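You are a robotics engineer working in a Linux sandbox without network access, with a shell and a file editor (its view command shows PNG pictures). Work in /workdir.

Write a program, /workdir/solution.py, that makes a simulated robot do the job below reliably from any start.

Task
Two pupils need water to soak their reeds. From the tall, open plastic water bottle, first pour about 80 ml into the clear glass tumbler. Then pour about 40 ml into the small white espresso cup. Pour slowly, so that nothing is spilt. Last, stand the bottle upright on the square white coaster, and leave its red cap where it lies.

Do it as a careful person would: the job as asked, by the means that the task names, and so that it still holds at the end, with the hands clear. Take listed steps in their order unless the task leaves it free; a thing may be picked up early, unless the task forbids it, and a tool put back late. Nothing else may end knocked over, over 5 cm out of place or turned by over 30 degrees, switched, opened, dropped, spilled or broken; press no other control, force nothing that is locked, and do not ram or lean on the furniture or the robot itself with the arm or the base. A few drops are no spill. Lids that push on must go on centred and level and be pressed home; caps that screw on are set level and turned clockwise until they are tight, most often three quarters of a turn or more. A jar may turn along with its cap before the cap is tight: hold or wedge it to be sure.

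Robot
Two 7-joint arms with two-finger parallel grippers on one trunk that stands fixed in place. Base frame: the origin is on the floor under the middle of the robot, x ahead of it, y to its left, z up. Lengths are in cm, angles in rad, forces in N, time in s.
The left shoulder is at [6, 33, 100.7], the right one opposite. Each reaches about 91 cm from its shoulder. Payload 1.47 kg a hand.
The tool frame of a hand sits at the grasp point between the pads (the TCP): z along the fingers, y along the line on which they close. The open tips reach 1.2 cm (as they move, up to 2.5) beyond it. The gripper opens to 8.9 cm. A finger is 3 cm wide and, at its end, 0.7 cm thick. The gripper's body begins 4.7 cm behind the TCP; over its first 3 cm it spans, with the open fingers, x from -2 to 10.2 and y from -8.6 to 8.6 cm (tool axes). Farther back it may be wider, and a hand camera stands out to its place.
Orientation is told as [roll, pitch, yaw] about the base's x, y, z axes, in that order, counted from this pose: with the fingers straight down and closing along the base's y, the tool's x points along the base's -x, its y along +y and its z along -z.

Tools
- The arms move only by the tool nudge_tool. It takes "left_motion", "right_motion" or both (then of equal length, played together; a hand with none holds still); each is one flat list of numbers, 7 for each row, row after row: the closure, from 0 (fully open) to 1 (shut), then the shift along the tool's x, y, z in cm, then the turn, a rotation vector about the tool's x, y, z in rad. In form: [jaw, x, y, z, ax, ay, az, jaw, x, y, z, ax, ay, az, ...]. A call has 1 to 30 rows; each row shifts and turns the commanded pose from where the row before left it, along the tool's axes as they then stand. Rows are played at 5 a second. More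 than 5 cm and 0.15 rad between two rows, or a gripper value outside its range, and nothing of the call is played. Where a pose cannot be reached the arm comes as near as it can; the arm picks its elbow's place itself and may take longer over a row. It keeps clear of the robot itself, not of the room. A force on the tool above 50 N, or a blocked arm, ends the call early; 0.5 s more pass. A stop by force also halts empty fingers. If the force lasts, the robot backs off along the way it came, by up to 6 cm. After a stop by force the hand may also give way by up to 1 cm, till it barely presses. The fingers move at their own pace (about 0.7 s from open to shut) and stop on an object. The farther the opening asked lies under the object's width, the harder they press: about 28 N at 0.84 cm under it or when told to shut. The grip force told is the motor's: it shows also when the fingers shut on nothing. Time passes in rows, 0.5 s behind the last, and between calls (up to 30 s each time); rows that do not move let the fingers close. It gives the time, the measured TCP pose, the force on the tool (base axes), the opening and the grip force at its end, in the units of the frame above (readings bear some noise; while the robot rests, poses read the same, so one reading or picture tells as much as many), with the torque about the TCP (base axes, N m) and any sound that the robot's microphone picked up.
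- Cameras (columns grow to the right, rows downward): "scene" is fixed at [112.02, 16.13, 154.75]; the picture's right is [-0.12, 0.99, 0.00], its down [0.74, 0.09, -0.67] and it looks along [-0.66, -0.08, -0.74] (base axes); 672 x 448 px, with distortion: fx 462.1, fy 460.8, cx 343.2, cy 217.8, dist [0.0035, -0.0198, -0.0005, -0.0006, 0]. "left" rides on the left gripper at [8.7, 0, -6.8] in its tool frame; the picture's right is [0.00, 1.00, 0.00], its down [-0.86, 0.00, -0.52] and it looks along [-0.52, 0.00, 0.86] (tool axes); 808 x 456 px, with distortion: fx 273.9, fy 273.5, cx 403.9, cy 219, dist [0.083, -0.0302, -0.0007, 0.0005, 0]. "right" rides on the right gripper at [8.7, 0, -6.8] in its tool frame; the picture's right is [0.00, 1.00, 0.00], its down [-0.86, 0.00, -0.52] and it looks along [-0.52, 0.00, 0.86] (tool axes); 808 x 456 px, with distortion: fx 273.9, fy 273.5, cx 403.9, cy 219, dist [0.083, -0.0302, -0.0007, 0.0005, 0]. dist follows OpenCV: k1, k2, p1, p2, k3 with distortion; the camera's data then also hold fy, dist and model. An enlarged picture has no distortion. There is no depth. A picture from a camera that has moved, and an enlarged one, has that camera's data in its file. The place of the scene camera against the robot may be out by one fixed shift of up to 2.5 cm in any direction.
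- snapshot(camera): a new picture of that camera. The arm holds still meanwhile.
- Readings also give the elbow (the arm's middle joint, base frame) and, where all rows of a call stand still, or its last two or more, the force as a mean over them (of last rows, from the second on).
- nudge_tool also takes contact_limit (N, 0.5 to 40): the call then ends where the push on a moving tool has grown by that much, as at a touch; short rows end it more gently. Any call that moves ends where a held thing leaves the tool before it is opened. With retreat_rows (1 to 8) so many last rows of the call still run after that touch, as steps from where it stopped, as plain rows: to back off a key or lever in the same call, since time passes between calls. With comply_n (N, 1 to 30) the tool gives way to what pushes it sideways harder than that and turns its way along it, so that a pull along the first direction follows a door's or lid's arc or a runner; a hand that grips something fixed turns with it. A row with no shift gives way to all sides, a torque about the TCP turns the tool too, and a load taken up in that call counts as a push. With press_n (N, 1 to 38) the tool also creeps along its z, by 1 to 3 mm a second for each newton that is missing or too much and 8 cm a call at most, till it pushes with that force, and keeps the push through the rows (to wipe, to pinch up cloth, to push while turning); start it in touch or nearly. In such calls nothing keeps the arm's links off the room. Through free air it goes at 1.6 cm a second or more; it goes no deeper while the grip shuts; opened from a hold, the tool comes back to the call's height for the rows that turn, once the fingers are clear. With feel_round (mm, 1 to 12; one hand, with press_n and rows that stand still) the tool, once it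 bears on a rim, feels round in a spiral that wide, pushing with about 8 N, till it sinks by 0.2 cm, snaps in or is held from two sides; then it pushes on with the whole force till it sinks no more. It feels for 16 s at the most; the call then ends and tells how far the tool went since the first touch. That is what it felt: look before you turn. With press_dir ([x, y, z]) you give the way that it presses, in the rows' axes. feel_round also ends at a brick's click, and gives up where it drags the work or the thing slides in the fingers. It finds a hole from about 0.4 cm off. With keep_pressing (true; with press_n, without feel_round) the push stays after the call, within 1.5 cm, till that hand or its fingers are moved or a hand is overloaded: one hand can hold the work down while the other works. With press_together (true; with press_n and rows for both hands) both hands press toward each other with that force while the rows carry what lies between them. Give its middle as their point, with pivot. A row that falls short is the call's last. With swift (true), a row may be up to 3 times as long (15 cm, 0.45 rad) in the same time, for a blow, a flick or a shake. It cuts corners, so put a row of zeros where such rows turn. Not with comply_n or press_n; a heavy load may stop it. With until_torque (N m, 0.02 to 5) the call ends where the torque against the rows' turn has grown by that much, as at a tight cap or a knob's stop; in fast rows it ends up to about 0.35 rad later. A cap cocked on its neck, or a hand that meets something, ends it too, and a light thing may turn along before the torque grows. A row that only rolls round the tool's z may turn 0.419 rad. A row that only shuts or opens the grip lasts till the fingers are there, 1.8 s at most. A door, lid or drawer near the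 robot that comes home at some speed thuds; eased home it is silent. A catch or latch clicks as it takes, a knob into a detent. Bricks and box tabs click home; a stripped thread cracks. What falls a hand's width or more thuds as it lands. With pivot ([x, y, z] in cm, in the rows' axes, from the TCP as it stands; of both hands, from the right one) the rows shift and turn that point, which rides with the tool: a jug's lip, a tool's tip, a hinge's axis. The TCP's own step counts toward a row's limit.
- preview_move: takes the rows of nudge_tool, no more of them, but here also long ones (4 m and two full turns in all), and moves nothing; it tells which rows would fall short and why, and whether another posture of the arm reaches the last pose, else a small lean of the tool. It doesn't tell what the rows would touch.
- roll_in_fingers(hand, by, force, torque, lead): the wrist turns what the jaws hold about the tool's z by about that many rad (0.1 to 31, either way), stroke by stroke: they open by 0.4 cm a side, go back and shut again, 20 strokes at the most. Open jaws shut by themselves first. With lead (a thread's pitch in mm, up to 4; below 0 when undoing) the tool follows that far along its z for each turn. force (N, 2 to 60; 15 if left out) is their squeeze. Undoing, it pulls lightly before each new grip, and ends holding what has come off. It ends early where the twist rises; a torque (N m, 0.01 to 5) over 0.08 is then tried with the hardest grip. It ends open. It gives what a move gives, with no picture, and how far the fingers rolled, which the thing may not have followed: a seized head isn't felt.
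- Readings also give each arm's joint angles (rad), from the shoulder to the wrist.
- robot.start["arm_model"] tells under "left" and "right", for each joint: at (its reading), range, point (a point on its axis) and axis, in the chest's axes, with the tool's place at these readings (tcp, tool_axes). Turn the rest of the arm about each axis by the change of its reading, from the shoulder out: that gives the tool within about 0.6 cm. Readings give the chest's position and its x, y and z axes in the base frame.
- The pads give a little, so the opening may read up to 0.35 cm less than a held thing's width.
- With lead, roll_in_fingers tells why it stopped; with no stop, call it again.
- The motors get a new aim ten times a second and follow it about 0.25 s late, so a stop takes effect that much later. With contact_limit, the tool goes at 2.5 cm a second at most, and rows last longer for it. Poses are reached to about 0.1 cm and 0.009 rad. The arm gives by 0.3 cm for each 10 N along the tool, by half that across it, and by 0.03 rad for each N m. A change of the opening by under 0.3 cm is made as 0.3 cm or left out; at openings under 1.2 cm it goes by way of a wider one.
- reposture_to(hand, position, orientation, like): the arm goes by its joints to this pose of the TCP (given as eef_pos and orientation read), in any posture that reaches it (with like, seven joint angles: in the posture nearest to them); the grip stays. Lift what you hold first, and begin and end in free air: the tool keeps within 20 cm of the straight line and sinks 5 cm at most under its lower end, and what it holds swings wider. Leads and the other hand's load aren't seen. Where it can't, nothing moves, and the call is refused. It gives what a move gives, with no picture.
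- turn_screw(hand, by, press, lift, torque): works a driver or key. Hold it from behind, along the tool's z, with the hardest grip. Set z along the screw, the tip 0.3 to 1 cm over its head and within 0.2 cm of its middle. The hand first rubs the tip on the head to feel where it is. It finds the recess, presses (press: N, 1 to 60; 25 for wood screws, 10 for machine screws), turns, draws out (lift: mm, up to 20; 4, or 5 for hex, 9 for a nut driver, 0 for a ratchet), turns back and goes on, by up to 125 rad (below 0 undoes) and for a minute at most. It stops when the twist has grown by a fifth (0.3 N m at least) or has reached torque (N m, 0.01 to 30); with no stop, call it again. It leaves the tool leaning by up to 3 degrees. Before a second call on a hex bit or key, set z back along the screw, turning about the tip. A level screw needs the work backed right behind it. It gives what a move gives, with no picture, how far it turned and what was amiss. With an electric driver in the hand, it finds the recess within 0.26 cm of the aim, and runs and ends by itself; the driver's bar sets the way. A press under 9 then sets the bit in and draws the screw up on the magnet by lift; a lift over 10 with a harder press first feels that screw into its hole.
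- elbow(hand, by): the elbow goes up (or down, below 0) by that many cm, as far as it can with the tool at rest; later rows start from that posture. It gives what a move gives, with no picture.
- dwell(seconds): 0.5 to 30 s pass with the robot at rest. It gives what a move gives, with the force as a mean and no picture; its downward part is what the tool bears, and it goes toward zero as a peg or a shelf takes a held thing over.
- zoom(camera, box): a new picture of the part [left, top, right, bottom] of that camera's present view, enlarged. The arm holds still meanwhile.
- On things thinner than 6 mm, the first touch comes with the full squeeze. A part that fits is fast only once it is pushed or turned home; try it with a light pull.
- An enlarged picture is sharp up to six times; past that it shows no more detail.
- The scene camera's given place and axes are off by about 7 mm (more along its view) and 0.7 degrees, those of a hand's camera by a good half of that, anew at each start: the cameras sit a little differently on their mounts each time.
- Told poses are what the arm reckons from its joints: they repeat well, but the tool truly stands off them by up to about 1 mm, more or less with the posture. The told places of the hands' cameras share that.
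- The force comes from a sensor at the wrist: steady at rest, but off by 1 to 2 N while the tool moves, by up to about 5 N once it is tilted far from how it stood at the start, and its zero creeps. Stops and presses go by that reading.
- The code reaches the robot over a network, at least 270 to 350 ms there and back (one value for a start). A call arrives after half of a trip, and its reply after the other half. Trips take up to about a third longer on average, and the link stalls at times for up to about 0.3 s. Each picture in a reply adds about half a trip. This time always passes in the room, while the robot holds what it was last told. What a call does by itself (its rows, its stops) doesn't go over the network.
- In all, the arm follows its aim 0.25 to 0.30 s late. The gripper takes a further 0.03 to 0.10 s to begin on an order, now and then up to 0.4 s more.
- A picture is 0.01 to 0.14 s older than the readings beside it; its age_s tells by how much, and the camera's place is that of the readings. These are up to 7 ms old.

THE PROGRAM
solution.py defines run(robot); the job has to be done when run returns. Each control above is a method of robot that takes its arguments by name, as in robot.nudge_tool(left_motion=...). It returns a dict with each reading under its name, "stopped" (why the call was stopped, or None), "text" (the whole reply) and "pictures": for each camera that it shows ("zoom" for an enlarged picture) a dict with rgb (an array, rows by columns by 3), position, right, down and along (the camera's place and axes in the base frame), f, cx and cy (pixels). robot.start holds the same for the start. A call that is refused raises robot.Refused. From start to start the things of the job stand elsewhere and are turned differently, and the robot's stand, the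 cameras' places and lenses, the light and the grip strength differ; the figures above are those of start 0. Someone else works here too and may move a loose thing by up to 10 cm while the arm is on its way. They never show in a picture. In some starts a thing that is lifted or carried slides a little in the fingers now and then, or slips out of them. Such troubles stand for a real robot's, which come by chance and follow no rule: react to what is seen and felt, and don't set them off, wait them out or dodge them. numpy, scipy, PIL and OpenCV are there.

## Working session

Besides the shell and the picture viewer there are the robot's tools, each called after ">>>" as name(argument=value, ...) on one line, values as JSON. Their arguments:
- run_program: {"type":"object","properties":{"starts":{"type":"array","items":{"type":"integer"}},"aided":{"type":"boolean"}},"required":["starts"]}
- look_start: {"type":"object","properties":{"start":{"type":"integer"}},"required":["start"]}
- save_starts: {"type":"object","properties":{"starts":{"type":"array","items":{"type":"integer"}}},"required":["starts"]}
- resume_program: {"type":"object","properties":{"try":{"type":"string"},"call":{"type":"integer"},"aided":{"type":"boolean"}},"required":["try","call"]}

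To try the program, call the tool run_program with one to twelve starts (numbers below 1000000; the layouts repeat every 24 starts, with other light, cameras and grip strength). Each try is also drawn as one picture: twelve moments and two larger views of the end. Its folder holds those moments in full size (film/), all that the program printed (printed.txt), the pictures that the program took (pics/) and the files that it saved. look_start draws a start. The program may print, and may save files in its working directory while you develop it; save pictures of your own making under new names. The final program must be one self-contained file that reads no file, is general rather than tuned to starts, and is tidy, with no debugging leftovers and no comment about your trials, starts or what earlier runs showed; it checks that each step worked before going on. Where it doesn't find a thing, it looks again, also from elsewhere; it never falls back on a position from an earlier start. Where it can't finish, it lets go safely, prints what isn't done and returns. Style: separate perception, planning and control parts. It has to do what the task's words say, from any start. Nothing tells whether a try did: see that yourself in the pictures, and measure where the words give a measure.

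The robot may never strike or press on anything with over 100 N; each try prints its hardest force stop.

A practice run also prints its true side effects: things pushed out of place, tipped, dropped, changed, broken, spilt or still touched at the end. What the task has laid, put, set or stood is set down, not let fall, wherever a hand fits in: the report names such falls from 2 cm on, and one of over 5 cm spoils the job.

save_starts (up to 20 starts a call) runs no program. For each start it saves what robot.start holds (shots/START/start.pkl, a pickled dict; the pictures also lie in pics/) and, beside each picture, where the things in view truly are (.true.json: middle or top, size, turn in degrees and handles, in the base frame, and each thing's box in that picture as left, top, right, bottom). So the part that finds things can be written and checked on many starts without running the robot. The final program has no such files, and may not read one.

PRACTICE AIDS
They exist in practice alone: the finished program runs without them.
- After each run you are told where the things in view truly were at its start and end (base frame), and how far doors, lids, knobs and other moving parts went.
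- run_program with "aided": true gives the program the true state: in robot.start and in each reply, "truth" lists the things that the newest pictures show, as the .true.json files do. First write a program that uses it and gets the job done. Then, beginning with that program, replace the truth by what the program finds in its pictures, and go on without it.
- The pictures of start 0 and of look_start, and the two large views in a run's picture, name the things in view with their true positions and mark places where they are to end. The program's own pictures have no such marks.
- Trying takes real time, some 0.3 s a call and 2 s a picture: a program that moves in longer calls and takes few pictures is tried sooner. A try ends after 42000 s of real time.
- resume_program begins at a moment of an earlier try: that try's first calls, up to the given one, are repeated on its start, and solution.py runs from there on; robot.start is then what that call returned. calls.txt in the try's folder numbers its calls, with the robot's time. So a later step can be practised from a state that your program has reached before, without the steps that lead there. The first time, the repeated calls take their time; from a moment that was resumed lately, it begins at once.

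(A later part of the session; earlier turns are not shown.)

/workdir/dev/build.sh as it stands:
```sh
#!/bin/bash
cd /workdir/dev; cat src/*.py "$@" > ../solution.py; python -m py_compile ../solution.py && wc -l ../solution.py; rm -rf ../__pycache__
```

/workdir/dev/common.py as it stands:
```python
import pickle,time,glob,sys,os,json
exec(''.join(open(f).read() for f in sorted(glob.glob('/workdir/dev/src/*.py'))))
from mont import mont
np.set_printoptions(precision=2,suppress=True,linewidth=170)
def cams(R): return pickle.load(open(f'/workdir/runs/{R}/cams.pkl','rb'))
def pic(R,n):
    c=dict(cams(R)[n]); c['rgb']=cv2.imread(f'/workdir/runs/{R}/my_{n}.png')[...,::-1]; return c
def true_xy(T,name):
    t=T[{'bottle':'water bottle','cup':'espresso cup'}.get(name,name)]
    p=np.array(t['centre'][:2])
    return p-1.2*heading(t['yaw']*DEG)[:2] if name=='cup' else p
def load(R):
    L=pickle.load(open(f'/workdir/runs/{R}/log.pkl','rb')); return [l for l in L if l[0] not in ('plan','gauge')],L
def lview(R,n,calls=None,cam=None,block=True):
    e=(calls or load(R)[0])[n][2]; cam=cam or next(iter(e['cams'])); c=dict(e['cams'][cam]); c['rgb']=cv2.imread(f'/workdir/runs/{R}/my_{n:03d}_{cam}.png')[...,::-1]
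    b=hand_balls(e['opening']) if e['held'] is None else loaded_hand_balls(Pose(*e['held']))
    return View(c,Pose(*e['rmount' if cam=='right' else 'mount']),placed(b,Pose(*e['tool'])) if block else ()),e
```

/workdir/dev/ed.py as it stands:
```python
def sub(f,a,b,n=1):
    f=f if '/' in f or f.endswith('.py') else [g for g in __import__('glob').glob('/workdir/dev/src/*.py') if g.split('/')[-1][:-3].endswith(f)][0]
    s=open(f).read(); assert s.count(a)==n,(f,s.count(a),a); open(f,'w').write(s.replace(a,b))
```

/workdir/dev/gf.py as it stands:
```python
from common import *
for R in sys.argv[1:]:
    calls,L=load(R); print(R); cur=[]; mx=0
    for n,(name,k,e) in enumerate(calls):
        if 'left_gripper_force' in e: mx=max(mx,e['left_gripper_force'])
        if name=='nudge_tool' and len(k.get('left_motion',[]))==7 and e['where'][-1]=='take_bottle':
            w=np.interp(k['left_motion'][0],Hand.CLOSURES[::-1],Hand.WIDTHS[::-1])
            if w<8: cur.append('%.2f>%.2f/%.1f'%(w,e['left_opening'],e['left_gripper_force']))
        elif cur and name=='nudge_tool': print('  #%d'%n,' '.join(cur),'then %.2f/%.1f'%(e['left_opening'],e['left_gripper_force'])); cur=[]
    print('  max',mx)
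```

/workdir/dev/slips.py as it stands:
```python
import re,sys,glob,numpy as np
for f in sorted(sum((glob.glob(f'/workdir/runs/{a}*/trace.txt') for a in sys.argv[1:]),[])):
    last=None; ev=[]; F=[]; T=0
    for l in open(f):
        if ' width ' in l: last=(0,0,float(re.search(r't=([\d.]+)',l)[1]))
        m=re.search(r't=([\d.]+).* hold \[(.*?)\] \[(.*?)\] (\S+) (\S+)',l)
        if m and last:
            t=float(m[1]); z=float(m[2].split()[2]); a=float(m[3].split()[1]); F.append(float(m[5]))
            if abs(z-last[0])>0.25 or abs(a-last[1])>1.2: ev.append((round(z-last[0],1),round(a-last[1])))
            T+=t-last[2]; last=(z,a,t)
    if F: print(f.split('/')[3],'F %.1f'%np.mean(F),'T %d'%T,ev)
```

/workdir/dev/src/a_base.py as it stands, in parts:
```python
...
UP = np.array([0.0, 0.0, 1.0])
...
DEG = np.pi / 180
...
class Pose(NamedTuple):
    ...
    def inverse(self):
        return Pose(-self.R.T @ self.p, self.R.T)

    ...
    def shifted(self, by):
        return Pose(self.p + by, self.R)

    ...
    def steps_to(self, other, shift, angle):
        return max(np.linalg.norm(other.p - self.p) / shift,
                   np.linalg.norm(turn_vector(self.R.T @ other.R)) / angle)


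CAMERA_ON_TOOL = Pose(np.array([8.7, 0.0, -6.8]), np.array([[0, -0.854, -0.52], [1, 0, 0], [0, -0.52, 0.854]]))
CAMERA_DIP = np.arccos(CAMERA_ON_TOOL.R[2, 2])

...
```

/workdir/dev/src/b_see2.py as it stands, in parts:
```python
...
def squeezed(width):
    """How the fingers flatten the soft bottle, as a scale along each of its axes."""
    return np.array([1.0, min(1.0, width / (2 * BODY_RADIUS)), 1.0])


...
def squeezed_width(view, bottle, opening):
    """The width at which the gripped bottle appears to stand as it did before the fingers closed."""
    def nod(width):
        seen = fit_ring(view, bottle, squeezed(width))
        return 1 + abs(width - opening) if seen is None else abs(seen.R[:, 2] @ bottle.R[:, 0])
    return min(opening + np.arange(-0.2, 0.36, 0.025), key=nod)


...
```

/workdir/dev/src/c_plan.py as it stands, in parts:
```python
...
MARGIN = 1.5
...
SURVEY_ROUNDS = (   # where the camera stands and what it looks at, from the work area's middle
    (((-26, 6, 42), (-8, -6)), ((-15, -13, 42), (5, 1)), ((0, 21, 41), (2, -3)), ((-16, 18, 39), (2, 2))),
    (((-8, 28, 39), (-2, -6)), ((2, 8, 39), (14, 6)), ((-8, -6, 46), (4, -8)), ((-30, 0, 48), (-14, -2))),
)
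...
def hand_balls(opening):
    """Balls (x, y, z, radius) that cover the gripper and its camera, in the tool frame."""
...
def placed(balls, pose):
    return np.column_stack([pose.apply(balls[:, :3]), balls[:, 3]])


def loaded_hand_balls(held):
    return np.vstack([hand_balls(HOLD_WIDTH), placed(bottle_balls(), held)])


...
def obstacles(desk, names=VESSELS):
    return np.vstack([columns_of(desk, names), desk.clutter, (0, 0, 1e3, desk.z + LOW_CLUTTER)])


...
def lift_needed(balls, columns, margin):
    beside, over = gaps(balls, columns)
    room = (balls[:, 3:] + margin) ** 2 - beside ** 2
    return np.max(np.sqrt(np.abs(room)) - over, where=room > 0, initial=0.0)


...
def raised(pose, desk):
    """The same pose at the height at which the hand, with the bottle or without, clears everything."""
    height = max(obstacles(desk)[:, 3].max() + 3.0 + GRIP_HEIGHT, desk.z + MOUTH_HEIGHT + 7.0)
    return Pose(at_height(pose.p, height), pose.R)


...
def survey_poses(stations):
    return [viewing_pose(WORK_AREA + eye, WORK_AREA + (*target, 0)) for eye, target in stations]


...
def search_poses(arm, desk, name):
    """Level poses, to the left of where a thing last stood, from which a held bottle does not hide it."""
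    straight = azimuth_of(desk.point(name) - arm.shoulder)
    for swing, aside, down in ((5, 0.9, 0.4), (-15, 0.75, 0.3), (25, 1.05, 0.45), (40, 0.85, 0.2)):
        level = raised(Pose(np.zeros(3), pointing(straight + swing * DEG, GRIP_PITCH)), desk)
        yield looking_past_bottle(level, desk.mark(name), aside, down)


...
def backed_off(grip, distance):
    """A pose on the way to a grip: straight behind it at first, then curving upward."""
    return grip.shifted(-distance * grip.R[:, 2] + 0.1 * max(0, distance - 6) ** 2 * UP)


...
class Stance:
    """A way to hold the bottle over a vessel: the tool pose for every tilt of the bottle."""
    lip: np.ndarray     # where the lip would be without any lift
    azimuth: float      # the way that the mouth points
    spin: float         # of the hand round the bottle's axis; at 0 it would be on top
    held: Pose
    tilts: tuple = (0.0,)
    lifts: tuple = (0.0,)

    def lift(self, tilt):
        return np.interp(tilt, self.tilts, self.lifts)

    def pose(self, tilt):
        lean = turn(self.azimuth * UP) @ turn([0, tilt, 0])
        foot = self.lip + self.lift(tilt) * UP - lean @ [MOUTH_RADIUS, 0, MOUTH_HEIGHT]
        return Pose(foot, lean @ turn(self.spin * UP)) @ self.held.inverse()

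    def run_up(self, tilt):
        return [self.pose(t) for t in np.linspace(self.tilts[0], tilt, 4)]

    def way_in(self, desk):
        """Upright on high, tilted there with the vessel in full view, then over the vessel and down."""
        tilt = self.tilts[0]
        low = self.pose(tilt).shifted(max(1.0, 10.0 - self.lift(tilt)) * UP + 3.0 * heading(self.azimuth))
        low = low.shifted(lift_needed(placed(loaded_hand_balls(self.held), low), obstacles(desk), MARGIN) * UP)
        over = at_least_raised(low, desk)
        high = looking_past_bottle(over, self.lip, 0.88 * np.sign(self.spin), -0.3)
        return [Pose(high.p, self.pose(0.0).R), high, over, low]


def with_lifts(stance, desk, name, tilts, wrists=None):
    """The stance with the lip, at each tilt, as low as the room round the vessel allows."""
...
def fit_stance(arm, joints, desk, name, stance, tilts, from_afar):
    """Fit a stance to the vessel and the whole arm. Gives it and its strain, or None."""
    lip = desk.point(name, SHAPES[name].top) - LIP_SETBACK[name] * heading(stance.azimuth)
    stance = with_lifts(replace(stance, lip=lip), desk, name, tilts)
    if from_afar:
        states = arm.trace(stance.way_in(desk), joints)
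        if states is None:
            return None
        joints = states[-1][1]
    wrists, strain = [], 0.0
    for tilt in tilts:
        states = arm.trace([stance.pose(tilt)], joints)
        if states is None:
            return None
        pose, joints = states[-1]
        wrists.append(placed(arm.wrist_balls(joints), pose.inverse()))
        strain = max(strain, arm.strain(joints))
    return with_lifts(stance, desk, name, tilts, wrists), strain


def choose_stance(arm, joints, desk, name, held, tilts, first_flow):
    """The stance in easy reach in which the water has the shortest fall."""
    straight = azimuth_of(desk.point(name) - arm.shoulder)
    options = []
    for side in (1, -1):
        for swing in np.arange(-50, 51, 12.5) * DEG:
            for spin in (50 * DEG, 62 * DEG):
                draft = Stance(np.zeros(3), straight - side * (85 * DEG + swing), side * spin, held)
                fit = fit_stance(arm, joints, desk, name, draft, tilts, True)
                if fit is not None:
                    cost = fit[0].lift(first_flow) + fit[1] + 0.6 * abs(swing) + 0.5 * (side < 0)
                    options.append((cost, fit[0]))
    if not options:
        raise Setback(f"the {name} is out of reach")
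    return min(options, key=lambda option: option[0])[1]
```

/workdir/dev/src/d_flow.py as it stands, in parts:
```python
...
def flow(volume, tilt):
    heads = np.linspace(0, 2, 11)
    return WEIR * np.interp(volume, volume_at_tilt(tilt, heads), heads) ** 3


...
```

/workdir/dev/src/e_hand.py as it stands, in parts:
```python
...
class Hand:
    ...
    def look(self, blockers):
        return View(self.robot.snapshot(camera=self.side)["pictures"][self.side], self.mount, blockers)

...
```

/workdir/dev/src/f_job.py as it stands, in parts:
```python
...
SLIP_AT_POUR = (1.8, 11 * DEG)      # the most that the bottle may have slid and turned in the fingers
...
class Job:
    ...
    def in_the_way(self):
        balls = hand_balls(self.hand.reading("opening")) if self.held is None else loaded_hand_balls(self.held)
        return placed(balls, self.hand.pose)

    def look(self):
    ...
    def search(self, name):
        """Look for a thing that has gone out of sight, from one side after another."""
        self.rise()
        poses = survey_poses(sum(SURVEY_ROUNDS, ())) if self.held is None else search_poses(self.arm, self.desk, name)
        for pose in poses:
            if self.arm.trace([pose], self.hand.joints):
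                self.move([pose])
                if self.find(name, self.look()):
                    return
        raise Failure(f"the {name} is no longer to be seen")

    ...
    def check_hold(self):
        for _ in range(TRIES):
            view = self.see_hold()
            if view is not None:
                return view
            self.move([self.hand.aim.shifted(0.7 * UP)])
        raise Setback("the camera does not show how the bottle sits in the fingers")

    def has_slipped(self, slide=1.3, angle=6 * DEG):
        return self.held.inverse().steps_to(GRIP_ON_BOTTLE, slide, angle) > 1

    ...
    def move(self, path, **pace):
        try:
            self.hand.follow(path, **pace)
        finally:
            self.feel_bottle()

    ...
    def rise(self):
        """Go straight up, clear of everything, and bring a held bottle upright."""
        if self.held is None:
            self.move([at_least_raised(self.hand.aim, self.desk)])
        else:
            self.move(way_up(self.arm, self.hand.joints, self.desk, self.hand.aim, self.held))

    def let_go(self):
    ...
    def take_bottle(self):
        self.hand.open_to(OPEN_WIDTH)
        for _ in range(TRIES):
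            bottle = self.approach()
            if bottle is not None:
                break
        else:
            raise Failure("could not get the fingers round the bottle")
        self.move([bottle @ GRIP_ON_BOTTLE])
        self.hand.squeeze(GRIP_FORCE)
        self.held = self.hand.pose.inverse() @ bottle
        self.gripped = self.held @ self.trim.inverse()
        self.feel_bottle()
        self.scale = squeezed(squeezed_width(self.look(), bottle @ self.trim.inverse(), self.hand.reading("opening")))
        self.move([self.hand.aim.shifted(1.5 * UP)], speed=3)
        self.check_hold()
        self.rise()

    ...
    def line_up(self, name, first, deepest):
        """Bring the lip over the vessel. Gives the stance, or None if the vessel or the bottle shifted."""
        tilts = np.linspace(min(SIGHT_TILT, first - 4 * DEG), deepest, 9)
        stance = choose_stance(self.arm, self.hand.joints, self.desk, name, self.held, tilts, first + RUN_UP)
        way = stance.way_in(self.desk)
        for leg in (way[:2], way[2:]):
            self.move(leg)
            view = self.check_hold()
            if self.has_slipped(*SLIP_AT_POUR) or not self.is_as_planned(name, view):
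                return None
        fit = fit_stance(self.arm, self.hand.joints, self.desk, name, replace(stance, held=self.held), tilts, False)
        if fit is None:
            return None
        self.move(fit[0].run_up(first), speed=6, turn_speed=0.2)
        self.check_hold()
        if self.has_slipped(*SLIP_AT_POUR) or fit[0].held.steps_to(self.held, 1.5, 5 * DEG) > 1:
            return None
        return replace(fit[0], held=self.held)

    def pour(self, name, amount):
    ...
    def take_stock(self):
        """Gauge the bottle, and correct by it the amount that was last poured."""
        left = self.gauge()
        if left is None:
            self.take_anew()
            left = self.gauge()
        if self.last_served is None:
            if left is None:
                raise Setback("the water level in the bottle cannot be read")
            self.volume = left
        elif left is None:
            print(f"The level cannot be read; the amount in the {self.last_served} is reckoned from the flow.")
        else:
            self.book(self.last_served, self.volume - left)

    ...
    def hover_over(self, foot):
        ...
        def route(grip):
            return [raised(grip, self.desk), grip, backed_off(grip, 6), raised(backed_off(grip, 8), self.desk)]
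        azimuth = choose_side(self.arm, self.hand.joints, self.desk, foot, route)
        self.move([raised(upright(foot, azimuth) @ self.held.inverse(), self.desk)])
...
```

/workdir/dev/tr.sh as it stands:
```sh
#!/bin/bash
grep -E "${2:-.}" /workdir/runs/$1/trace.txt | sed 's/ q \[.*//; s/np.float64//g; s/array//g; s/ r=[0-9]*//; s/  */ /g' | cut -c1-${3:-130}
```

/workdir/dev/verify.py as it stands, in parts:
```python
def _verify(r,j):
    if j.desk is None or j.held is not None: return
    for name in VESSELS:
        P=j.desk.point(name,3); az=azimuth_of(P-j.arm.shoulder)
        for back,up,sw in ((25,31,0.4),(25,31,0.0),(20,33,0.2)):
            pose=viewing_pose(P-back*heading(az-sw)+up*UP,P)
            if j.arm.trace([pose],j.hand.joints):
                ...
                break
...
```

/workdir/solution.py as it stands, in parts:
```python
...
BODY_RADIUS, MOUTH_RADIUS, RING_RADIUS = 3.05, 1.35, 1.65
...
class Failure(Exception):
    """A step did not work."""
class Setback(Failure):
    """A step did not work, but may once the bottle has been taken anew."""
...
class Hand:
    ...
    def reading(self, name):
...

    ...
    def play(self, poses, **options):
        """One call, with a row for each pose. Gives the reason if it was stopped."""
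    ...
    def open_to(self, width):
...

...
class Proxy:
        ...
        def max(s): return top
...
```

```bash
cd /workdir/dev && python slips.py 014; python gf.py 014_start0 014_start7 014_start9 014_start11 | cut -c1-200; for s in 0 7 9 11; do echo == $s; ./tr.sh 014_start$s "hold|width|SOUND|MOVED|left the" 150 | sed 's/ err.*//' | head -24; done
```

```text
014_start0 F 7.8 T 125 [(-0.2, -19)]
014_start11 F 5.9 T 149 [(-0.3, -14), (-0.1, -5), (-0.3, -14), (-0.1, -7)]
014_start7 F 5.8 T 149 [(-0.1, -20), (-0.1, -12)]
014_start9 F 6.1 T 34 [(-0.1, -21)]
014_start0
  #39 6.52>6.60/0.0 6.52>6.60/0.1 6.21>6.20/0.1 6.21>6.20/0.0 5.90>6.00/2.5 5.90>6.00/2.4 5.59>5.80/6.4 5.59>5.80/6.0 then 5.80/5.7
  #93 6.52>6.52/0.1 6.52>6.52/0.1 6.21>6.24/0.1 6.21>6.24/0.0 5.90>5.96/0.3 5.90>5.96/0.4 5.59>5.72/4.2 5.59>5.72/3.9 5.28>5.56/9.3 5.28>5.56/8.4 then 5.52/8.9
  max 9.6
014_start7
  #39 6.52>6.60/0.1 6.52>6.60/0.0 6.21>6.20/0.0 6.21>6.20/0.0 5.90>6.00/3.0 5.90>6.00/3.0 5.59>5.85/7.3 5.59>5.85/7.4 then 5.85/7.1
  #91 6.52>6.53/0.0 6.52>6.53/0.1 6.21>6.20/0.1 6.21>6.20/0.1 5.90>5.95/1.2 5.90>5.95/1.1 5.59>5.75/7.2 5.59>5.75/7.1 then 5.75/6.6
  #136 6.52>6.55/0.1 6.52>6.55/0.0 6.21>6.28/0.0 6.21>6.28/0.1 5.90>5.92/1.4 5.90>5.92/1.5 5.59>5.75/5.3 5.59>5.75/5.5 then 5.72/5.3
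  max 7.8
014_start9
  #39 6.52>6.60/0.1 6.52>6.60/0.0 6.21>6.19/0.0 6.21>6.19/0.5 5.90>5.98/2.3 5.90>5.98/2.0 5.59>5.75/6.4 5.59>5.75/7.0 then 5.71/6.4
  max 7.0
014_start11
  #39 6.52>6.61/0.0 6.52>6.61/0.0 6.21>6.19/0.3 6.21>6.19/0.1 5.90>5.99/2.3 5.90>5.99/2.1 5.59>5.83/5.1 5.59>5.83/5.5 then 5.80/5.0
  #91 6.52>6.52/0.0 6.52>6.52/0.0 6.21>6.25/0.0 6.21>6.25/0.1 5.90>5.99/1.4 5.90>5.99/1.2 5.59>5.80/4.5 5.59>5.80/5.2 then 5.80/5.1
  #139 6.52>6.55/0.0 6.52>6.55/0.0 6.21>6.25/0.0 6.21>6.25/0.0 5.90>5.96/0.1 5.90>5.96/0.3 5.59>5.72/4.6 5.59>5.72/4.0 5.28>5.60/7.3 5.28>5.60/6.4 then 5.60/6.8
  max 7.4
== 0
#38 t=88.2 width 5.7749999999999995 5.8
#40 t=90.9 hold [0.05 0.03 0.08] [-0.2 -0.37 -0.02] 5.8 5.7
#42 t=94.7 hold [0.07 0.06 0. ] [-0.09 -0.34 -0.02] 5.8 5.7
#45 t=99.0 hold [0.04 0.03 0.03] [-0.14 -0.22 -0.02] 5.8 5.5
#49 t=112.2 hold [ 0.08 0.02 -0.21] [ -0.18 -19. 0.06] 5.8 5.0
#51 t=117.7 hold [ 0.04 0.02 -0.08] [ -0.18 -20. 0.06] 5.72 4.0
#53 t=124.2 hold [ 0.09 0.02 -0.21] [ -0.18 -20. 0.06] 5.72 3.9
#92 t=187.4 width 5.685 5.56
#94 t=190.1 hold [ 0.08 0.01 -0.03] [-0.1 -0.12 0.05] 5.52 8.9
#96 t=193.9 hold [ 0.1 0.01 -0.09] [-0.08 -0.22 0.05] 5.52 8.6
#99 t=205.0 hold [ 0.02 -0.03 -0.07] [-0.27 0.14 0.05] 5.56 9.2
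#101 t=209.1 hold [ 0.03 0.02 -0.06] [-0.18 0.06 0.05] 5.56 9.6
#103 t=212.8 hold [ 0.03 -0. -0.1 ] [-0.19 0.18 0.05] 5.56 9.0
#106 t=217.5 hold [ 0.05 0.04 -0.03] [-0.15 -0.1 0.05] 5.56 9.1
#108 t=224.1 hold [ 0.07 0.01 -0.04] [-0.28 -0.19 0.05] 5.52 9.3
#111 t=228.3 hold [ 0.04 -0.02 -0.06] [-0.35 -0.08 0.05] 5.56 8.8
#115 t=240.7 hold [ 0.05 0.09 -0.08] [-0.04 -0.12 0.05] 5.56 9.0
#117 t=245.5 hold [ 0.03 0.04 -0. ] [-0.21 -0.07 0.05] 5.56 8.9
#119 t=249.0 hold [ 0.06 0.04 -0.02] [-0.08 -0.05 0.05] 5.56 9.2
#122 t=253.3 hold [ 0.04 0.02 -0.02] [-0.12 -0.12 0.05] 5.56 8.7
#124 t=260.7 hold [ 0.09 0.05 -0.04] [-0.12 -0.35 0.06] 5.52 8.3
#127 t=265.0 hold [ 0.1 -0.01 -0.06] [-0.32 -0.29 0.05] 5.56 9.0
#131 t=272.7 hold [ 0.09 0.02 -0.03] [-0.27 -0.24 0.05] 5.56 8.2
#134 t=277.4 hold [ 0.07 0.04 -0.05] [-0.13 -0.19 0.05] 5.52 8.6
== 7
#38 t=90.9 width 5.7749999999999995 5.85
#40 t=93.5 hold [0.03 0.02 0.01] [ 0.09 -0.15 0.16] 5.85 7.1
#42 t=97.4 hold [ 0.04 -0.03 0.01] [ 0.11 -0.12 0.16] 5.85 7.6
#45 t=101.8 hold [-0.02 -0.06 -0.03] [ 0.11 -0. 0.16] 5.85 7.0
#49 t=113.7 hold [ 0.1 0.02 -0.14] [ 0.13 -19.5 0.19] 5.85 7.8
#51 t=118.6 hold [ 0.13 0.02 -0.2 ] [ 0.13 -20. 0.19] 5.75 6.3
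#53 t=123.3 hold [ 0.1 0.02 -0.14] [ 0.13 -20. 0.19] 5.75 6.0
#90 t=181.3 width 5.8 5.75
#92 t=183.9 hold [ 0.09 0.01 -0. ] [ 0.22 -0.32 0.18] 5.75 6.6
#94 t=187.8 hold [ 0.1 0. -0.06] [ 0.25 -0.34 0.18] 5.72 7.0
#96 t=196.1 hold [-0.11 -0.04 -0.16] [ -0.15 -12.76 0.16] 5.72 6.2
#98 t=201.1 hold [-0.11 -0. -0.17] [ 0.32 -12.81 0.22] 5.72 5.1
#100 t=205.8 hold [-0.11 0.03 -0.1 ] [ 0.24 -12.87 0.21] 5.72 5.1
#135 t=262.7 width 5.875 5.75
#137 t=265.3 hold [0.05 0.02 0.01] [ 0.26 -0.2 -0.35] 5.72 5.3
#139 t=269.7 hold [ 0.08 0.03 -0.06] [ 0.11 -0.27 -0.35] 5.72 5.3
#142 t=279.2 hold [ 0.05 -0.03 0.01] [ 0.29 -0.31 -0.36] 5.75 5.2
#144 t=283.5 hold [0.02 0.06 0.01] [ 0.21 -0.32 -0.35] 5.75 5.7
#146 t=287.3 hold [ 0. 0.03 -0.03] [ 0.26 -0.2 -0.35] 5.75 5.2
#149 t=291.9 hold [ 0.03 -0. 0.02] [ 0.19 -0.26 -0.35] 5.75 5.2
#151 t=298.8 hold [ 0.05 0.04 -0.03] [ 0.2 -0.43 -0.35] 5.72 5.3
#154 t=303.1 hold [ 0.07 0.05 -0.03] [ 0.09 -0.68 -0.35] 5.72 5.0
#158 t=314.4 hold [ 0.03 0.02 -0.04] [ 0.11 -0.43 -0.35] 5.75 5.2
#160 t=319.4 hold [ 0.01 0.04 -0.02] [ 0.11 -0.52 -0.35] 5.75 5.2
== 9
#38 t=89.9 width 5.75 5.75
#40 t=92.5 hold [ 0.17 0.03 -0.07] [-0.07 -0.22 0.03] 5.71 6.4
#42 t=99.1 hold [ 0.19 -0. -0.07] [-0.29 -0.3 0.03] 5.71 6.6
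#45 t=103.5 hold [ 0.17 -0.01 -0.08] [-0.36 -0.31 0.03] 5.71 6.5
#48 t=115.2 STOPPED stopped in row 16 (left hand): the held thing left the tool; the commanded pose is now the measured one
#51 t=124.6 hold [ 0.12 -0. -0.21] [ 0.18 -21.17 -0.05] 5.68 4.9
== 11
#38 t=87.7 width 5.855 5.83
#40 t=90.3 hold [ 0.13 0.04 -0.09] [-0.15 -0.55 -0.03] 5.8 5.0
#42 t=94.3 hold [ 0.13 0.03 -0.12] [-0.1 -0.58 -0.03] 5.8 4.9
#45 t=98.6 hold [ 0.05 -0.05 -0.04] [-0.12 -0.53 -0.03] 5.8 5.1
#49 t=111.1 hold [-0.03 0.03 -0.37] [ -0.55 -14.97 -0.02] 5.76 4.0
#51 t=116.2 hold [ 0.17 -0.01 -0.47] [ -0.27 -20.17 0.04] 5.76 3.6
#53 t=121.6 hold [ 0.18 -0.01 -0.46] [ -0.27 -21.17 0.05] 5.76 4.1
#90 t=177.7 width 5.8 5.8
#92 t=180.3 hold [-0.07 0.05 -0.06] [-0.12 -0.03 0.07] 5.8 5.1
#94 t=184.0 hold [-0.09 0.03 -0.03] [-0.12 -0.03 0.07] 5.8 4.6
#97 t=194.3 hold [-0.25 0.08 -0.38] [ -0.22 -13.73 0.07] 5.8 5.0
#99 t=199.5 hold [-0.17 0.05 -0.36] [ -0.02 -14.53 0.1 ] 5.76 3.5
#101 t=205.1 hold [ 0.11 0.03 -0.42] [ -0.06 -21.38 0.11] 5.76 4.8
#138 t=262.6 width 5.75 5.6
#140 t=265.1 hold [ 0.04 0.02 -0.03] [-0.12 -0.38 -0.11] 5.6 6.8
#142 t=268.8 hold [ 0.01 0.03 -0.08] [-0.08 -0.31 -0.11] 5.6 6.1
#145 t=279.1 hold [-0.02 0.09 -0.04] [-0.06 -0.27 -0.11] 5.63 7.2
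#147 t=283.2 hold [-0. 0.02 -0.06] [-0. -0.5 -0.11] 5.63 7.1
#149 t=286.8 hold [-0.01 0.08 -0.03] [-0.11 -0.61 -0.11] 5.63 6.7
#152 t=291.5 hold [-0.07 0.01 -0.11] [ 0.03 -0.89 -0.11] 5.63 6.8
#154 t=298.0 hold [ 0.03 0.04 -0.08] [-0.11 -1.27 -0.11] 5.6 6.8
#157 t=302.1 hold [ 0.02 0.03 -0.02] [-0.1 -1.34 -0.11] 5.6 7.4
#161 t=314.1 hold [-0.06 -0.08 -0.02] [-0.07 -1.51 -0.11] 5.63 7.1
#163 t=318.5 hold [-0.01 0.02 -0.08] [-0.2 -1.83 -0.11] 5.63 6.8
```

```bash
cd /workdir/dev && python - <<'E'
from ed import sub
sub('hand','''        """Close step by step until the grip has that force."""
        for width in np.arange(6.52, 4.5, -0.31):
            self.open_to(width)
            self.play([self.aim])
            if self.reading("gripper_force") > force:
                break
''','''        """Close on the soft bottle step by step, until the grip has about that force."""
        width, missing = 2 * BODY_RADIUS + 1.0, force
        while missing > 2.5 and width > 4.8:
            width -= np.clip(missing / self.FORCE_PER_CM, 0.31, 0.5)
            self.open_to(width)
            self.play([self.aim])
            missing = force - self.reading("gripper_force")
''')
sub('hand','''(0.0, 6.2, 8.88)
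''','''(0.0, 6.2, 8.88)
    FORCE_PER_CM = 16.0
''')
sub('job','GRIP_FORCE = 9.0        # at least; the thin plastic would be crushed by twice as much','GRIP_FORCE = 13.5       # holds the tilted bottle without crushing its thin plastic')
sub('hand','''                raise Failure(f"the {self.side} arm was stopped: {stopped}")
''','''                raise Setback("the bottle slipped") if "left the tool" in stopped else Failure(stopped)
''')
sub('job','max(5.0, 0.09','max(4.0, 0.09')
E
awk 'length>110{print FILENAME": "FNR": "length}' src/*.py; ./build.sh; python -m pyflakes ../solution.py 2>&1 | head; python - <<'E'
import ast,re
s=open('/workdir/solution.py').read(); t=ast.parse(s)
names=set()
for n in ast.walk(t):
    if isinstance(n,(ast.FunctionDef,ast.ClassDef)): names.add(n.name)
    if isinstance(n,ast.Name) and isinstance(n.ctx,ast.Store): names.add(n.id)
    if isinstance(n,ast.alias): names.add(n.asname or n.name)
print([n for n in names if len(re.findall(r'\b'+n+r'\b',s))<2])
E
```

```text
src/a_base.py: 128: 111
src/c_plan.py: 262: 111
src/f_job.py: 30: 111
src/f_job.py: 82: 118
src/f_job.py: 191: 118
src/f_job.py: 242: 116
src/f_job.py: 291: 111
src/f_job.py: 313: 111
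1449 ../solution.py
python3.13: No module named pyflakes
['__matmul__']
```

```bash
cd /workdir/dev && python - <<'E'
from ed import sub
sub('base','''CAMERA_ON_TOOL = Pose(np.array([8.7, 0.0, -6.8]), np.array([[0, -0.854, -0.52], [1, 0, 0], [0, -0.52, 0.854]]))''',
'''CAMERA_ON_TOOL = Pose(np.array([8.7, 0.0, -6.8]),
                      np.array([[0, -0.854, -0.52], [1, 0, 0], [0, -0.52, 0.854]]))''')
sub('plan','''        low = low.shifted(lift_needed(placed(loaded_hand_balls(self.held), low), obstacles(desk), MARGIN) * UP)
''','''        balls = placed(loaded_hand_balls(self.held), low)
        low = low.shifted(lift_needed(balls, obstacles(desk), MARGIN) * UP)
''')
sub('job','''        balls = hand_balls(self.hand.reading("opening")) if self.held is None else loaded_hand_balls(self.held)
        return placed(balls, self.hand.pose)
''','''        if self.held is None:
            return placed(hand_balls(self.hand.reading("opening")), self.hand.pose)
        return placed(loaded_hand_balls(self.held), self.hand.pose)
''')
sub('job','''        poses = survey_poses(sum(SURVEY_ROUNDS, ())) if self.held is None else search_poses(self.arm, self.desk, name)
''','''        if self.held is None:
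            poses = survey_poses(sum(SURVEY_ROUNDS, ()))
        else:
            poses = search_poses(self.arm, self.desk, name)
''')
sub('job','''        self.scale = squeezed(squeezed_width(self.look(), bottle @ self.trim.inverse(), self.hand.reading("opening")))
''','''        width = squeezed_width(self.look(), bottle @ self.trim.inverse(), self.hand.reading("opening"))
        self.scale = squeezed(width)
''')
sub('job','''        fit = fit_stance(self.arm, self.hand.joints, self.desk, name, replace(stance, held=self.held), tilts, False)
        if fit is None:
            return None
        self.move(fit[0].run_up(first), speed=6, turn_speed=0.2)
        self.check_hold()
        if self.has_slipped(*SLIP_AT_POUR) or fit[0].held.steps_to(self.held, 1.5, 5 * DEG) > 1:
            return None
        return replace(fit[0], held=self.held)
''','''        stance = replace(stance, held=self.held)
        stance = fit_stance(self.arm, self.hand.joints, self.desk, name, stance, tilts, from_afar=False)
        if stance is None:
            return None
        self.move(stance.run_up(first), speed=6, turn_speed=0.2)
        self.check_hold()
        if self.has_slipped(*SLIP_AT_POUR) or stance.held.steps_to(self.held, 1.5, 5 * DEG) > 1:
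            return None
        return replace(stance, held=self.held)
''')
sub('plan','''    lifts: tuple = (0.0,)

''','''    lifts: tuple = (0.0,)
    strain: float = 0.0

''')
sub('plan','Fit a stance to the vessel and the whole arm. Gives it and its strain, or None.','The stance fitted to the vessel and the whole arm, or None if it is out of reach.')
sub('plan','    return with_lifts(stance, desk, name, tilts, wrists), strain','    return with_lifts(replace(stance, strain=strain), desk, name, tilts, wrists)')
sub('plan','''                fit = fit_stance(arm, joints, desk, name, draft, tilts, True)
                if fit is not None:
                    cost = fit[0].lift(first_flow) + fit[1] + 0.6 * abs(swing) + 0.5 * (side < 0)
                    options.append((cost, fit[0]))''','''                stance = fit_stance(arm, joints, desk, name, draft, tilts, from_afar=True)
                if stance is not None:
                    cost = stance.lift(first_flow) + stance.strain + 0.6 * abs(swing) + 0.5 * (side < 0)
                    options.append((cost, stance))''')
sub('job','''print(f"The level cannot be read; the amount in the {self.last_served} is reckoned from the flow.")''','''print(f"No level to be read; the amount in the {self.last_served} is reckoned from the flow.")''')
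sub('job','''            return [raised(grip, self.desk), grip, backed_off(grip, 6), raised(backed_off(grip, 8), self.desk)]
''','''            way_out = [backed_off(grip, 6), raised(backed_off(grip, 8), self.desk)]
            return [raised(grip, self.desk), grip, *way_out]
''')
E
awk 'length>110{print FILENAME": "FNR": "length}' src/*.py; ./build.sh logwrap.py verify.py
```

```text
1535 ../solution.py
```

>>> run_program(starts=[24,25,28,29,30,31,32,34,35], aided=true)

```text
start 24: the program ran to its end; ended at 282 s after 122 calls; force stops 0; side effects: none; picture: runs/015_start24/film.png
truly, at the start (base frame, cm): water bottle middle [64.2, 3.0, 85.6], turned 117.0 degrees; tumbler middle [85.3, 23.5, 79.9], turned 139.0 degrees; espresso cup middle [68.3, 16.8, 78.1], turned 133.0 degrees; coaster middle [46.7, 0.7, 75.1], turned 57.0 degrees; cork phone stand middle [53.7, -9.2, 81.6], turned 60.0 degrees
truly, at the end (base frame, cm): water bottle middle [46.9, 0.6, 85.9], turned 130.0 degrees; tumbler middle [85.3, 23.5, 79.9], turned 139.0 degrees; espresso cup middle [68.3, 16.8, 78.1], turned 133.0 degrees; coaster middle [46.7, 0.7, 75.1], turned 57.0 degrees; glasses case middle [55.5, 10.9, 76.8], turned 53.0 degrees; mouse mat middle [77.1, 19.1, 75.1], turned 45.0 degrees
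truly, parts that move: black laptop print key slides from 0 (shut) to 2 (open) mm: -0 at the start, -0 to -0 on the way, -0 at the end; black laptop backup key slides from 0 (shut) to 2 (open) mm: -0 at the start, -0 to -0 on the way, -0 at the end; black laptop send key slides from 0 (shut) to 2 (open) mm: -0 at the start, -0 to -0 on the way, -0 at the end; black laptop end key slides from 0 (shut) to 2 (open) mm: -0 at the start, -0 to -0 on the way, -0 at the end; black laptop right key slides from 0 (shut) to 2 (open) mm: -0 at the start, -0 to -0 on the way, -0 at the end; black laptop lid turns from 0 (shut) to 130 (open) degrees: 101 at the start, 101 to 101 on the way, 101 at the end; black laptop delete key slides from 0 (shut) to 2 (open) mm: -0 at the start, -0 to -0 on the way, -0 at the end; black laptop enter key slides from 0 (shut) to 2 (open) mm: -0 at the start, -0 to -0 on the way, -0 at the end
Done: 80 ml into the tumbler (77 ml poured).
Done: 40 ml into the cup (39 ml poured).
Done: the bottle stood on the coaster.
real 2281 sim 279.5

start 25: the program ran to its end; ended at 437 s after 216 calls; force stops 0; side effects: none; picture: runs/015_start25/film.png
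truly, at the start (base frame, cm): water bottle middle [64.3, -3.8, 85.6], turned -166.0 degrees; tumbler middle [77.1, 10.8, 79.9], turned 118.0 degrees; espresso cup middle [86.0, 20.9, 78.1], turned 101.0 degrees; coaster middle [50.2, -2.8, 75.1], turned 57.0 degrees; cork phone stand middle [57.3, -12.7, 81.6], turned 60.0 degrees
truly, at the end (base frame, cm): water bottle middle [50.3, -3.0, 85.9], turned -149.0 degrees; tumbler middle [77.1, 10.8, 79.9], turned 118.0 degrees; espresso cup middle [86.0, 20.9, 78.1], turned 101.0 degrees; coaster middle [50.2, -2.8, 75.1], turned 57.0 degrees; mouse mat middle [80.6, 15.5, 75.1], turned 45.0 degrees; glasses case middle [59.0, 7.4, 76.8], turned 53.0 degrees
truly, parts that move: black laptop print key slides from 0 (shut) to 2 (open) mm: -0 at the start, -0 to -0 on the way, -0 at the end; black laptop backup key slides from 0 (shut) to 2 (open) mm: -0 at the start, -0 to -0 on the way, -0 at the end; black laptop power button slides from 0 (shut) to 2 (open) mm: -0 at the start, -0 to -0 on the way, -0 at the end; black laptop send key slides from 0 (shut) to 2 (open) mm: -0 at the start, -0 to -0 on the way, -0 at the end; black laptop end key slides from 0 (shut) to 2 (open) mm: -0 at the start, -0 to -0 on the way, -0 at the end; black laptop right key slides from 0 (shut) to 2 (open) mm: -0 at the start, -0 to -0 on the way, -0 at the end; black laptop delete key slides from 0 (shut) to 2 (open) mm: -0 at the start, -0 to -0 on the way, -0 at the end; gaming chair left armrest slides from 0 (shut) to 70 (open) mm: -0 at the start, -0 to -0 on the way, -0 at the end
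Done: 80 ml into the tumbler (80 ml poured).
Done: 40 ml into the cup (39 ml poured).
Done: the bottle stood on the coaster.
real 2542 sim 435.8

start 28: the program ran to its end; ended at 274 s after 119 calls; force stops 0; side effects: none; picture: runs/015_start28/film.png
truly, at the start (base frame, cm): water bottle middle [69.9, 1.8, 85.6], turned 135.0 degrees; tumbler middle [90.9, 20.3, 79.9], turned 132.0 degrees; espresso cup middle [81.1, 12.5, 78.1], turned 169.0 degrees; coaster middle [47.4, -4.1, 75.1], turned -45.0 degrees; glasses case middle [62.6, 10.9, 76.8], turned 53.0 degrees; cork phone stand middle [60.8, -9.2, 81.6], turned 60.0 degrees
truly, at the end (base frame, cm): water bottle middle [47.5, -4.3, 85.9], turned 150.0 degrees; tumbler middle [90.9, 20.3, 79.9], turned 132.0 degrees; espresso cup middle [81.1, 12.5, 78.1], turned 169.0 degrees; coaster middle [47.4, -4.1, 75.1], turned -45.0 degrees; glasses case middle [62.6, 10.9, 76.8], turned 53.0 degrees; mouse mat middle [84.1, 19.1, 75.1], turned 45.0 degrees; cork phone stand middle [60.8, -9.2, 81.6], turned 60.0 degrees; bottle cap middle [82.0, -2.8, 75.8], turned 45.0 degrees
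truly, parts that move: black laptop power button slides from 0 (shut) to 2 (open) mm: -0 at the start, -0 to -0 on the way, -0 at the end; black laptop print key slides from 0 (shut) to 2 (open) mm: -0 at the start, -0 to -0 on the way, -0 at the end; black laptop backup key slides from 0 (shut) to 2 (open) mm: -0 at the start, -0 to -0 on the way, -0 at the end; black laptop send key slides from 0 (shut) to 2 (open) mm: -0 at the start, -0 to -0 on the way, -0 at the end; black laptop end key slides from 0 (shut) to 2 (open) mm: -0 at the start, -0 to -0 on the way, -0 at the end; black laptop delete key slides from 0 (shut) to 2 (open) mm: -0 at the start, -0 to -0 on the way, -0 at the end; black laptop right key slides from 0 (shut) to 2 (open) mm: -0 at the start, -0 to -0 on the way, -0 at the end; gaming chair left armrest slides from 0 (shut) to 70 (open) mm: -0 at the start, -0 to -0 on the way, -0 at the end
Done: 80 ml into the tumbler (78 ml poured).
Done: 40 ml into the cup (40 ml poured).
Done: the bottle stood on the coaster.
real 2326 sim 272.4

start 29: the program ran to its end; ended at 302 s after 147 calls; force stops 0; side effects: none; picture: runs/015_start29/film.png
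truly, at the start (base frame, cm): water bottle middle [66.0, -3.3, 85.6], turned -21.0 degrees; tumbler middle [72.7, 17.4, 79.9], turned 77.0 degrees; espresso cup middle [90.2, 19.4, 78.1], turned -153.0 degrees; coaster middle [50.2, -2.8, 75.1], turned 57.0 degrees; cork phone stand middle [57.3, -12.7, 81.6], turned 60.0 degrees
truly, at the end (base frame, cm): water bottle middle [50.6, -3.0, 85.9], turned -9.0 degrees; tumbler middle [72.7, 17.4, 79.9], turned 77.0 degrees; espresso cup middle [90.2, 19.4, 78.1], turned -153.0 degrees; coaster middle [50.2, -2.8, 75.1], turned 57.0 degrees; mouse mat middle [80.6, 15.5, 75.1], turned 45.0 degrees; glasses case middle [59.0, 7.4, 76.8], turned 53.0 degrees
truly, parts that move: black laptop print key slides from 0 (shut) to 2 (open) mm: -0 at the start, -0 to -0 on the way, -0 at the end; black laptop backup key slides from 0 (shut) to 2 (open) mm: -0 at the start, -0 to -0 on the way, -0 at the end; black laptop power button slides from 0 (shut) to 2 (open) mm: -0 at the start, -0 to -0 on the way, -0 at the end; black laptop send key slides from 0 (shut) to 2 (open) mm: -0 at the start, -0 to -0 on the way, -0 at the end; black laptop end key slides from 0 (shut) to 2 (open) mm: -0 at the start, -0 to -0 on the way, -0 at the end; black laptop right key slides from 0 (shut) to 2 (open) mm: -0 at the start, -0 to -0 on the way, -0 at the end; black laptop delete key slides from 0 (shut) to 2 (open) mm: -0 at the start, -0 to -0 on the way, -0 at the end; gaming chair left armrest slides from 0 (shut) to 70 (open) mm: -0 at the start, -0 to -0 on the way, -0 at the end
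Done: 80 ml into the tumbler (81 ml poured).
Done: 40 ml into the cup (39 ml poured).
Done: the bottle stood on the coaster.
real 2037 sim 300.3

start 30: the program ran to its end; ended at 793 s after 411 calls; force stops 0; side effects: none; picture: runs/015_start30/film.png
truly, at the start (base frame, cm): water bottle middle [67.9, -1.3, 85.6], turned 117.0 degrees; tumbler middle [78.4, 9.0, 79.9], turned -152.0 degrees; espresso cup middle [81.9, 24.7, 78.1], turned -138.0 degrees; coaster middle [50.2, -2.8, 75.1], turned 57.0 degrees; cork phone stand middle [57.3, -12.7, 81.6], turned 60.0 degrees
truly, at the end (base frame, cm): water bottle middle [50.1, -3.1, 85.9], turned 126.0 degrees; tumbler middle [78.4, 9.0, 79.9], turned -152.0 degrees; espresso cup middle [81.9, 24.7, 78.1], turned -138.0 degrees; coaster middle [50.2, -2.8, 75.1], turned 57.0 degrees; mouse mat middle [80.6, 15.5, 75.1], turned 45.0 degrees; glasses case middle [59.0, 7.4, 76.8], turned 53.0 degrees
truly, parts that move: black laptop print key slides from 0 (shut) to 2 (open) mm: -0 at the start, -0 to -0 on the way, -0 at the end; black laptop backup key slides from 0 (shut) to 2 (open) mm: -0 at the start, -0 to -0 on the way, -0 at the end; black laptop power button slides from 0 (shut) to 2 (open) mm: -0 at the start, -0 to -0 on the way, -0 at the end; black laptop send key slides from 0 (shut) to 2 (open) mm: -0 at the start, -0 to -0 on the way, -0 at the end; black laptop end key slides from 0 (shut) to 2 (open) mm: -0 at the start, -0 to -0 on the way, -0 at the end; black laptop right key slides from 0 (shut) to 2 (open) mm: -0 at the start, -0 to -0 on the way, -0 at the end; black laptop delete key slides from 0 (shut) to 2 (open) mm: -0 at the start, -0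 to -0 on the way, -0 at the end; black laptop down key slides from 0 (shut) to 2 (open) mm: -0 at the start, -0 to -0 on the way, -0 at the end
Done: 80 ml into the tumbler (83 ml poured).
Done: 40 ml into the cup (43 ml poured).
Done: the bottle stood on the coaster.
real 3021 sim 791.4

start 31: the program ran to its end; ended at 355 s after 173 calls; force stops 0; side effects: none; picture: runs/015_start31/film.png
truly, at the start (base frame, cm): water bottle middle [79.8, -1.5, 85.6], turned -27.0 degrees; tumbler middle [85.0, 9.3, 79.9], turned -34.0 degrees; espresso cup middle [87.7, 26.1, 78.1], turned -92.0 degrees; coaster middle [57.3, -2.8, 75.1], turned 57.0 degrees; cork phone stand middle [64.3, -12.7, 81.6], turned 60.0 degrees; glasses case middle [66.1, 7.4, 76.8], turned 53.0 degrees
truly, at the end (base frame, cm): water bottle middle [57.5, -3.1, 85.9], turned -4.0 degrees; tumbler middle [85.0, 9.3, 79.9], turned -34.0 degrees; espresso cup middle [87.7, 26.1, 78.1], turned -92.0 degrees; coaster middle [57.3, -2.8, 75.1], turned 57.0 degrees; glasses case middle [66.1, 7.4, 76.8], turned 53.0 degrees; mouse mat middle [87.7, 15.6, 75.1], turned 45.0 degrees
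truly, parts that move: black laptop end key slides from 0 (shut) to 2 (open) mm: -0 at the start, -0 to -0 on the way, -0 at the end; black laptop send key slides from 0 (shut) to 2 (open) mm: -0 at the start, -0 to -0 on the way, -0 at the end; black laptop backup key slides from 0 (shut) to 2 (open) mm: -0 at the start, -0 to -0 on the way, -0 at the end; black laptop print key slides from 0 (shut) to 2 (open) mm: -0 at the start, -0 to -0 on the way, -0 at the end; black laptop right key slides from 0 (shut) to 2 (open) mm: -0 at the start, -0 to -0 on the way, -0 at the end; black laptop power button slides from 0 (shut) to 2 (open) mm: -0 at the start, -0 to -0 on the way, -0 at the end; black laptop down key slides from 0 (shut) to 2 (open) mm: -0 at the start, -0 to -0 on the way, -0 at the end; gaming chair left armrest slides from 0 (shut) to 70 (open) mm: -0 at the start, -0 to -0 on the way, -0 at the end
Done: 80 ml into the tumbler (77 ml poured).
Done: 40 ml into the cup (37 ml poured).
Done: the bottle stood on the coaster.
real 2350 sim 353.7

start 32: the program ran to its end; ended at 347 s after 155 calls; force stops 0; side effects: none; picture: runs/015_start32/film.png
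truly, at the start (base frame, cm): water bottle middle [68.8, -2.8, 85.6], turned -127.0 degrees; tumbler middle [79.9, 10.3, 79.9], turned -29.0 degrees; espresso cup middle [83.0, 24.1, 78.1], turned -164.0 degrees; coaster middle [53.7, 0.7, 75.1], turned 57.0 degrees; glasses case middle [62.6, 10.9, 76.8], turned 53.0 degrees
truly, at the end (base frame, cm): water bottle middle [53.8, 0.6, 85.9], turned -100.0 degrees; tumbler middle [79.9, 10.3, 79.9], turned -29.0 degrees; espresso cup middle [83.0, 24.1, 78.1], turned -164.0 degrees; coaster middle [53.7, 0.7, 75.1], turned 57.0 degrees; glasses case middle [62.6, 10.9, 76.8], turned 53.0 degrees; mouse mat middle [84.1, 19.1, 75.1], turned 45.0 degrees
truly, parts that move: black laptop power button slides from 0 (shut) to 2 (open) mm: -0 at the start, -0 to -0 on the way, -0 at the end; black laptop print key slides from 0 (shut) to 2 (open) mm: -0 at the start, -0 to -0 on the way, -0 at the end; black laptop backup key slides from 0 (shut) to 2 (open) mm: -0 at the start, -0 to -0 on the way, -0 at the end; black laptop send key slides from 0 (shut) to 2 (open) mm: -0 at the start, -0 to -0 on the way, -0 at the end; black laptop end key slides from 0 (shut) to 2 (open) mm: -0 at the start, -0 to -0 on the way, -0 at the end; black laptop delete key slides from 0 (shut) to 2 (open) mm: -0 at the start, -0 to -0 on the way, -0 at the end; black laptop right key slides from 0 (shut) to 2 (open) mm: -0 at the start, -0 to -0 on the way, -0 at the end; black laptop down key slides from 0 (shut) to 2 (open) mm: -0 at the start, -0 to -0 on the way, -0 at the end
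Done: 80 ml into the tumbler (83 ml poured).
Done: 40 ml into the cup (39 ml poured).
Done: the bottle stood on the coaster.
real 2163 sim 344.5

start 34: the program ran to its end; ended at 238 s after 106 calls; force stops 0; side effects: none; picture: runs/015_start34/film.png
truly, at the start (base frame, cm): water bottle middle [63.6, -4.1, 85.6], turned 7.0 degrees; tumbler middle [78.4, 8.7, 79.9], turned -41.0 degrees; espresso cup middle [86.5, 20.4, 78.1], turned -118.0 degrees; coaster middle [50.2, -2.8, 75.1], turned 57.0 degrees; cork phone stand middle [57.3, -12.7, 81.6], turned 60.0 degrees
truly, at the end (base frame, cm): water bottle middle [50.1, -2.9, 85.9], turned 34.0 degrees; tumbler middle [78.4, 8.7, 79.9], turned -41.0 degrees; espresso cup middle [86.5, 20.4, 78.1], turned -118.0 degrees; coaster middle [50.2, -2.8, 75.1], turned 57.0 degrees; mouse mat middle [80.6, 15.5, 75.1], turned 45.0 degrees; glasses case middle [59.0, 7.4, 76.8], turned 53.0 degrees
truly, parts that move: black laptop print key slides from 0 (shut) to 2 (open) mm: -0 at the start, -0 to -0 on the way, -0 at the end; black laptop backup key slides from 0 (shut) to 2 (open) mm: -0 at the start, -0 to -0 on the way, -0 at the end; black laptop power button slides from 0 (shut) to 2 (open) mm: -0 at the start, -0 to -0 on the way, -0 at the end; black laptop send key slides from 0 (shut) to 2 (open) mm: -0 at the start, -0 to -0 on the way, -0 at the end; black laptop end key slides from 0 (shut) to 2 (open) mm: -0 at the start, -0 to -0 on the way, -0 at the end; black laptop right key slides from 0 (shut) to 2 (open) mm: -0 at the start, -0 to -0 on the way, -0 at the end; black laptop delete key slides from 0 (shut) to 2 (open) mm: -0 at the start, -0 to -0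 on the way, -0 at the end; black laptop down key slides from 0 (shut) to 2 (open) mm: -0 at the start, -0 to -0 on the way, -0 at the end
Done: 80 ml into the tumbler (79 ml poured).
Done: 40 ml into the cup (39 ml poured).
Done: the bottle stood on the coaster.
real 1823 sim 236.5

start 35: the program ran to its end; ended at 298 s after 147 calls; force stops 0; side effects: none; picture: runs/015_start35/film.png
truly, at the start (base frame, cm): water bottle middle [69.1, 2.9, 85.6], turned -123.0 degrees; tumbler middle [87.8, 20.8, 79.9], turned 57.0 degrees; espresso cup middle [75.7, 13.1, 78.1], turned -145.0 degrees; coaster middle [47.2, -3.7, 75.1], turned 131.0 degrees; cork phone stand middle [57.3, -12.7, 81.6], turned 60.0 degrees; glasses case middle [59.0, 7.4, 76.8], turned 53.0 degrees
truly, at the end (base frame, cm): water bottle middle [47.1, -4.0, 85.9], turned -138.0 degrees; tumbler middle [87.8, 20.8, 79.9], turned 57.0 degrees; espresso cup middle [75.7, 13.1, 78.1], turned -146.0 degrees; coaster middle [47.2, -3.7, 75.1], turned 131.0 degrees; glasses case middle [59.0, 7.4, 76.8], turned 53.0 degrees; mouse mat middle [80.6, 15.6, 75.1], turned 45.0 degrees
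truly, parts that move: black laptop print key slides from 0 (shut) to 2 (open) mm: -0 at the start, -0 to -0 on the way, -0 at the end; black laptop backup key slides from 0 (shut) to 2 (open) mm: -0 at the start, -0 to -0 on the way, -0 at the end; black laptop power button slides from 0 (shut) to 2 (open) mm: -0 at the start, -0 to -0 on the way, -0 at the end; black laptop send key slides from 0 (shut) to 2 (open) mm: -0 at the start, -0 to -0 on the way, -0 at the end; black laptop end key slides from 0 (shut) to 2 (open) mm: -0 at the start, -0 to -0 on the way, -0 at the end; black laptop right key slides from 0 (shut) to 2 (open) mm: -0 at the start, -0 to -0 on the way, -0 at the end; black laptop delete key slides from 0 (shut) to 2 (open) mm: -0 at the start, -0 to -0 on the way, -0 at the end; gaming chair left armrest slides from 0 (shut) to 70 (open) mm: -0 at the start, -0 to -0 on the way, -0 at the end
Done: 80 ml into the tumbler (86 ml poured).
Done: 40 ml into the cup (40 ml poured).
Done: the bottle stood on the coaster.
real 2205 sim 296.9
```

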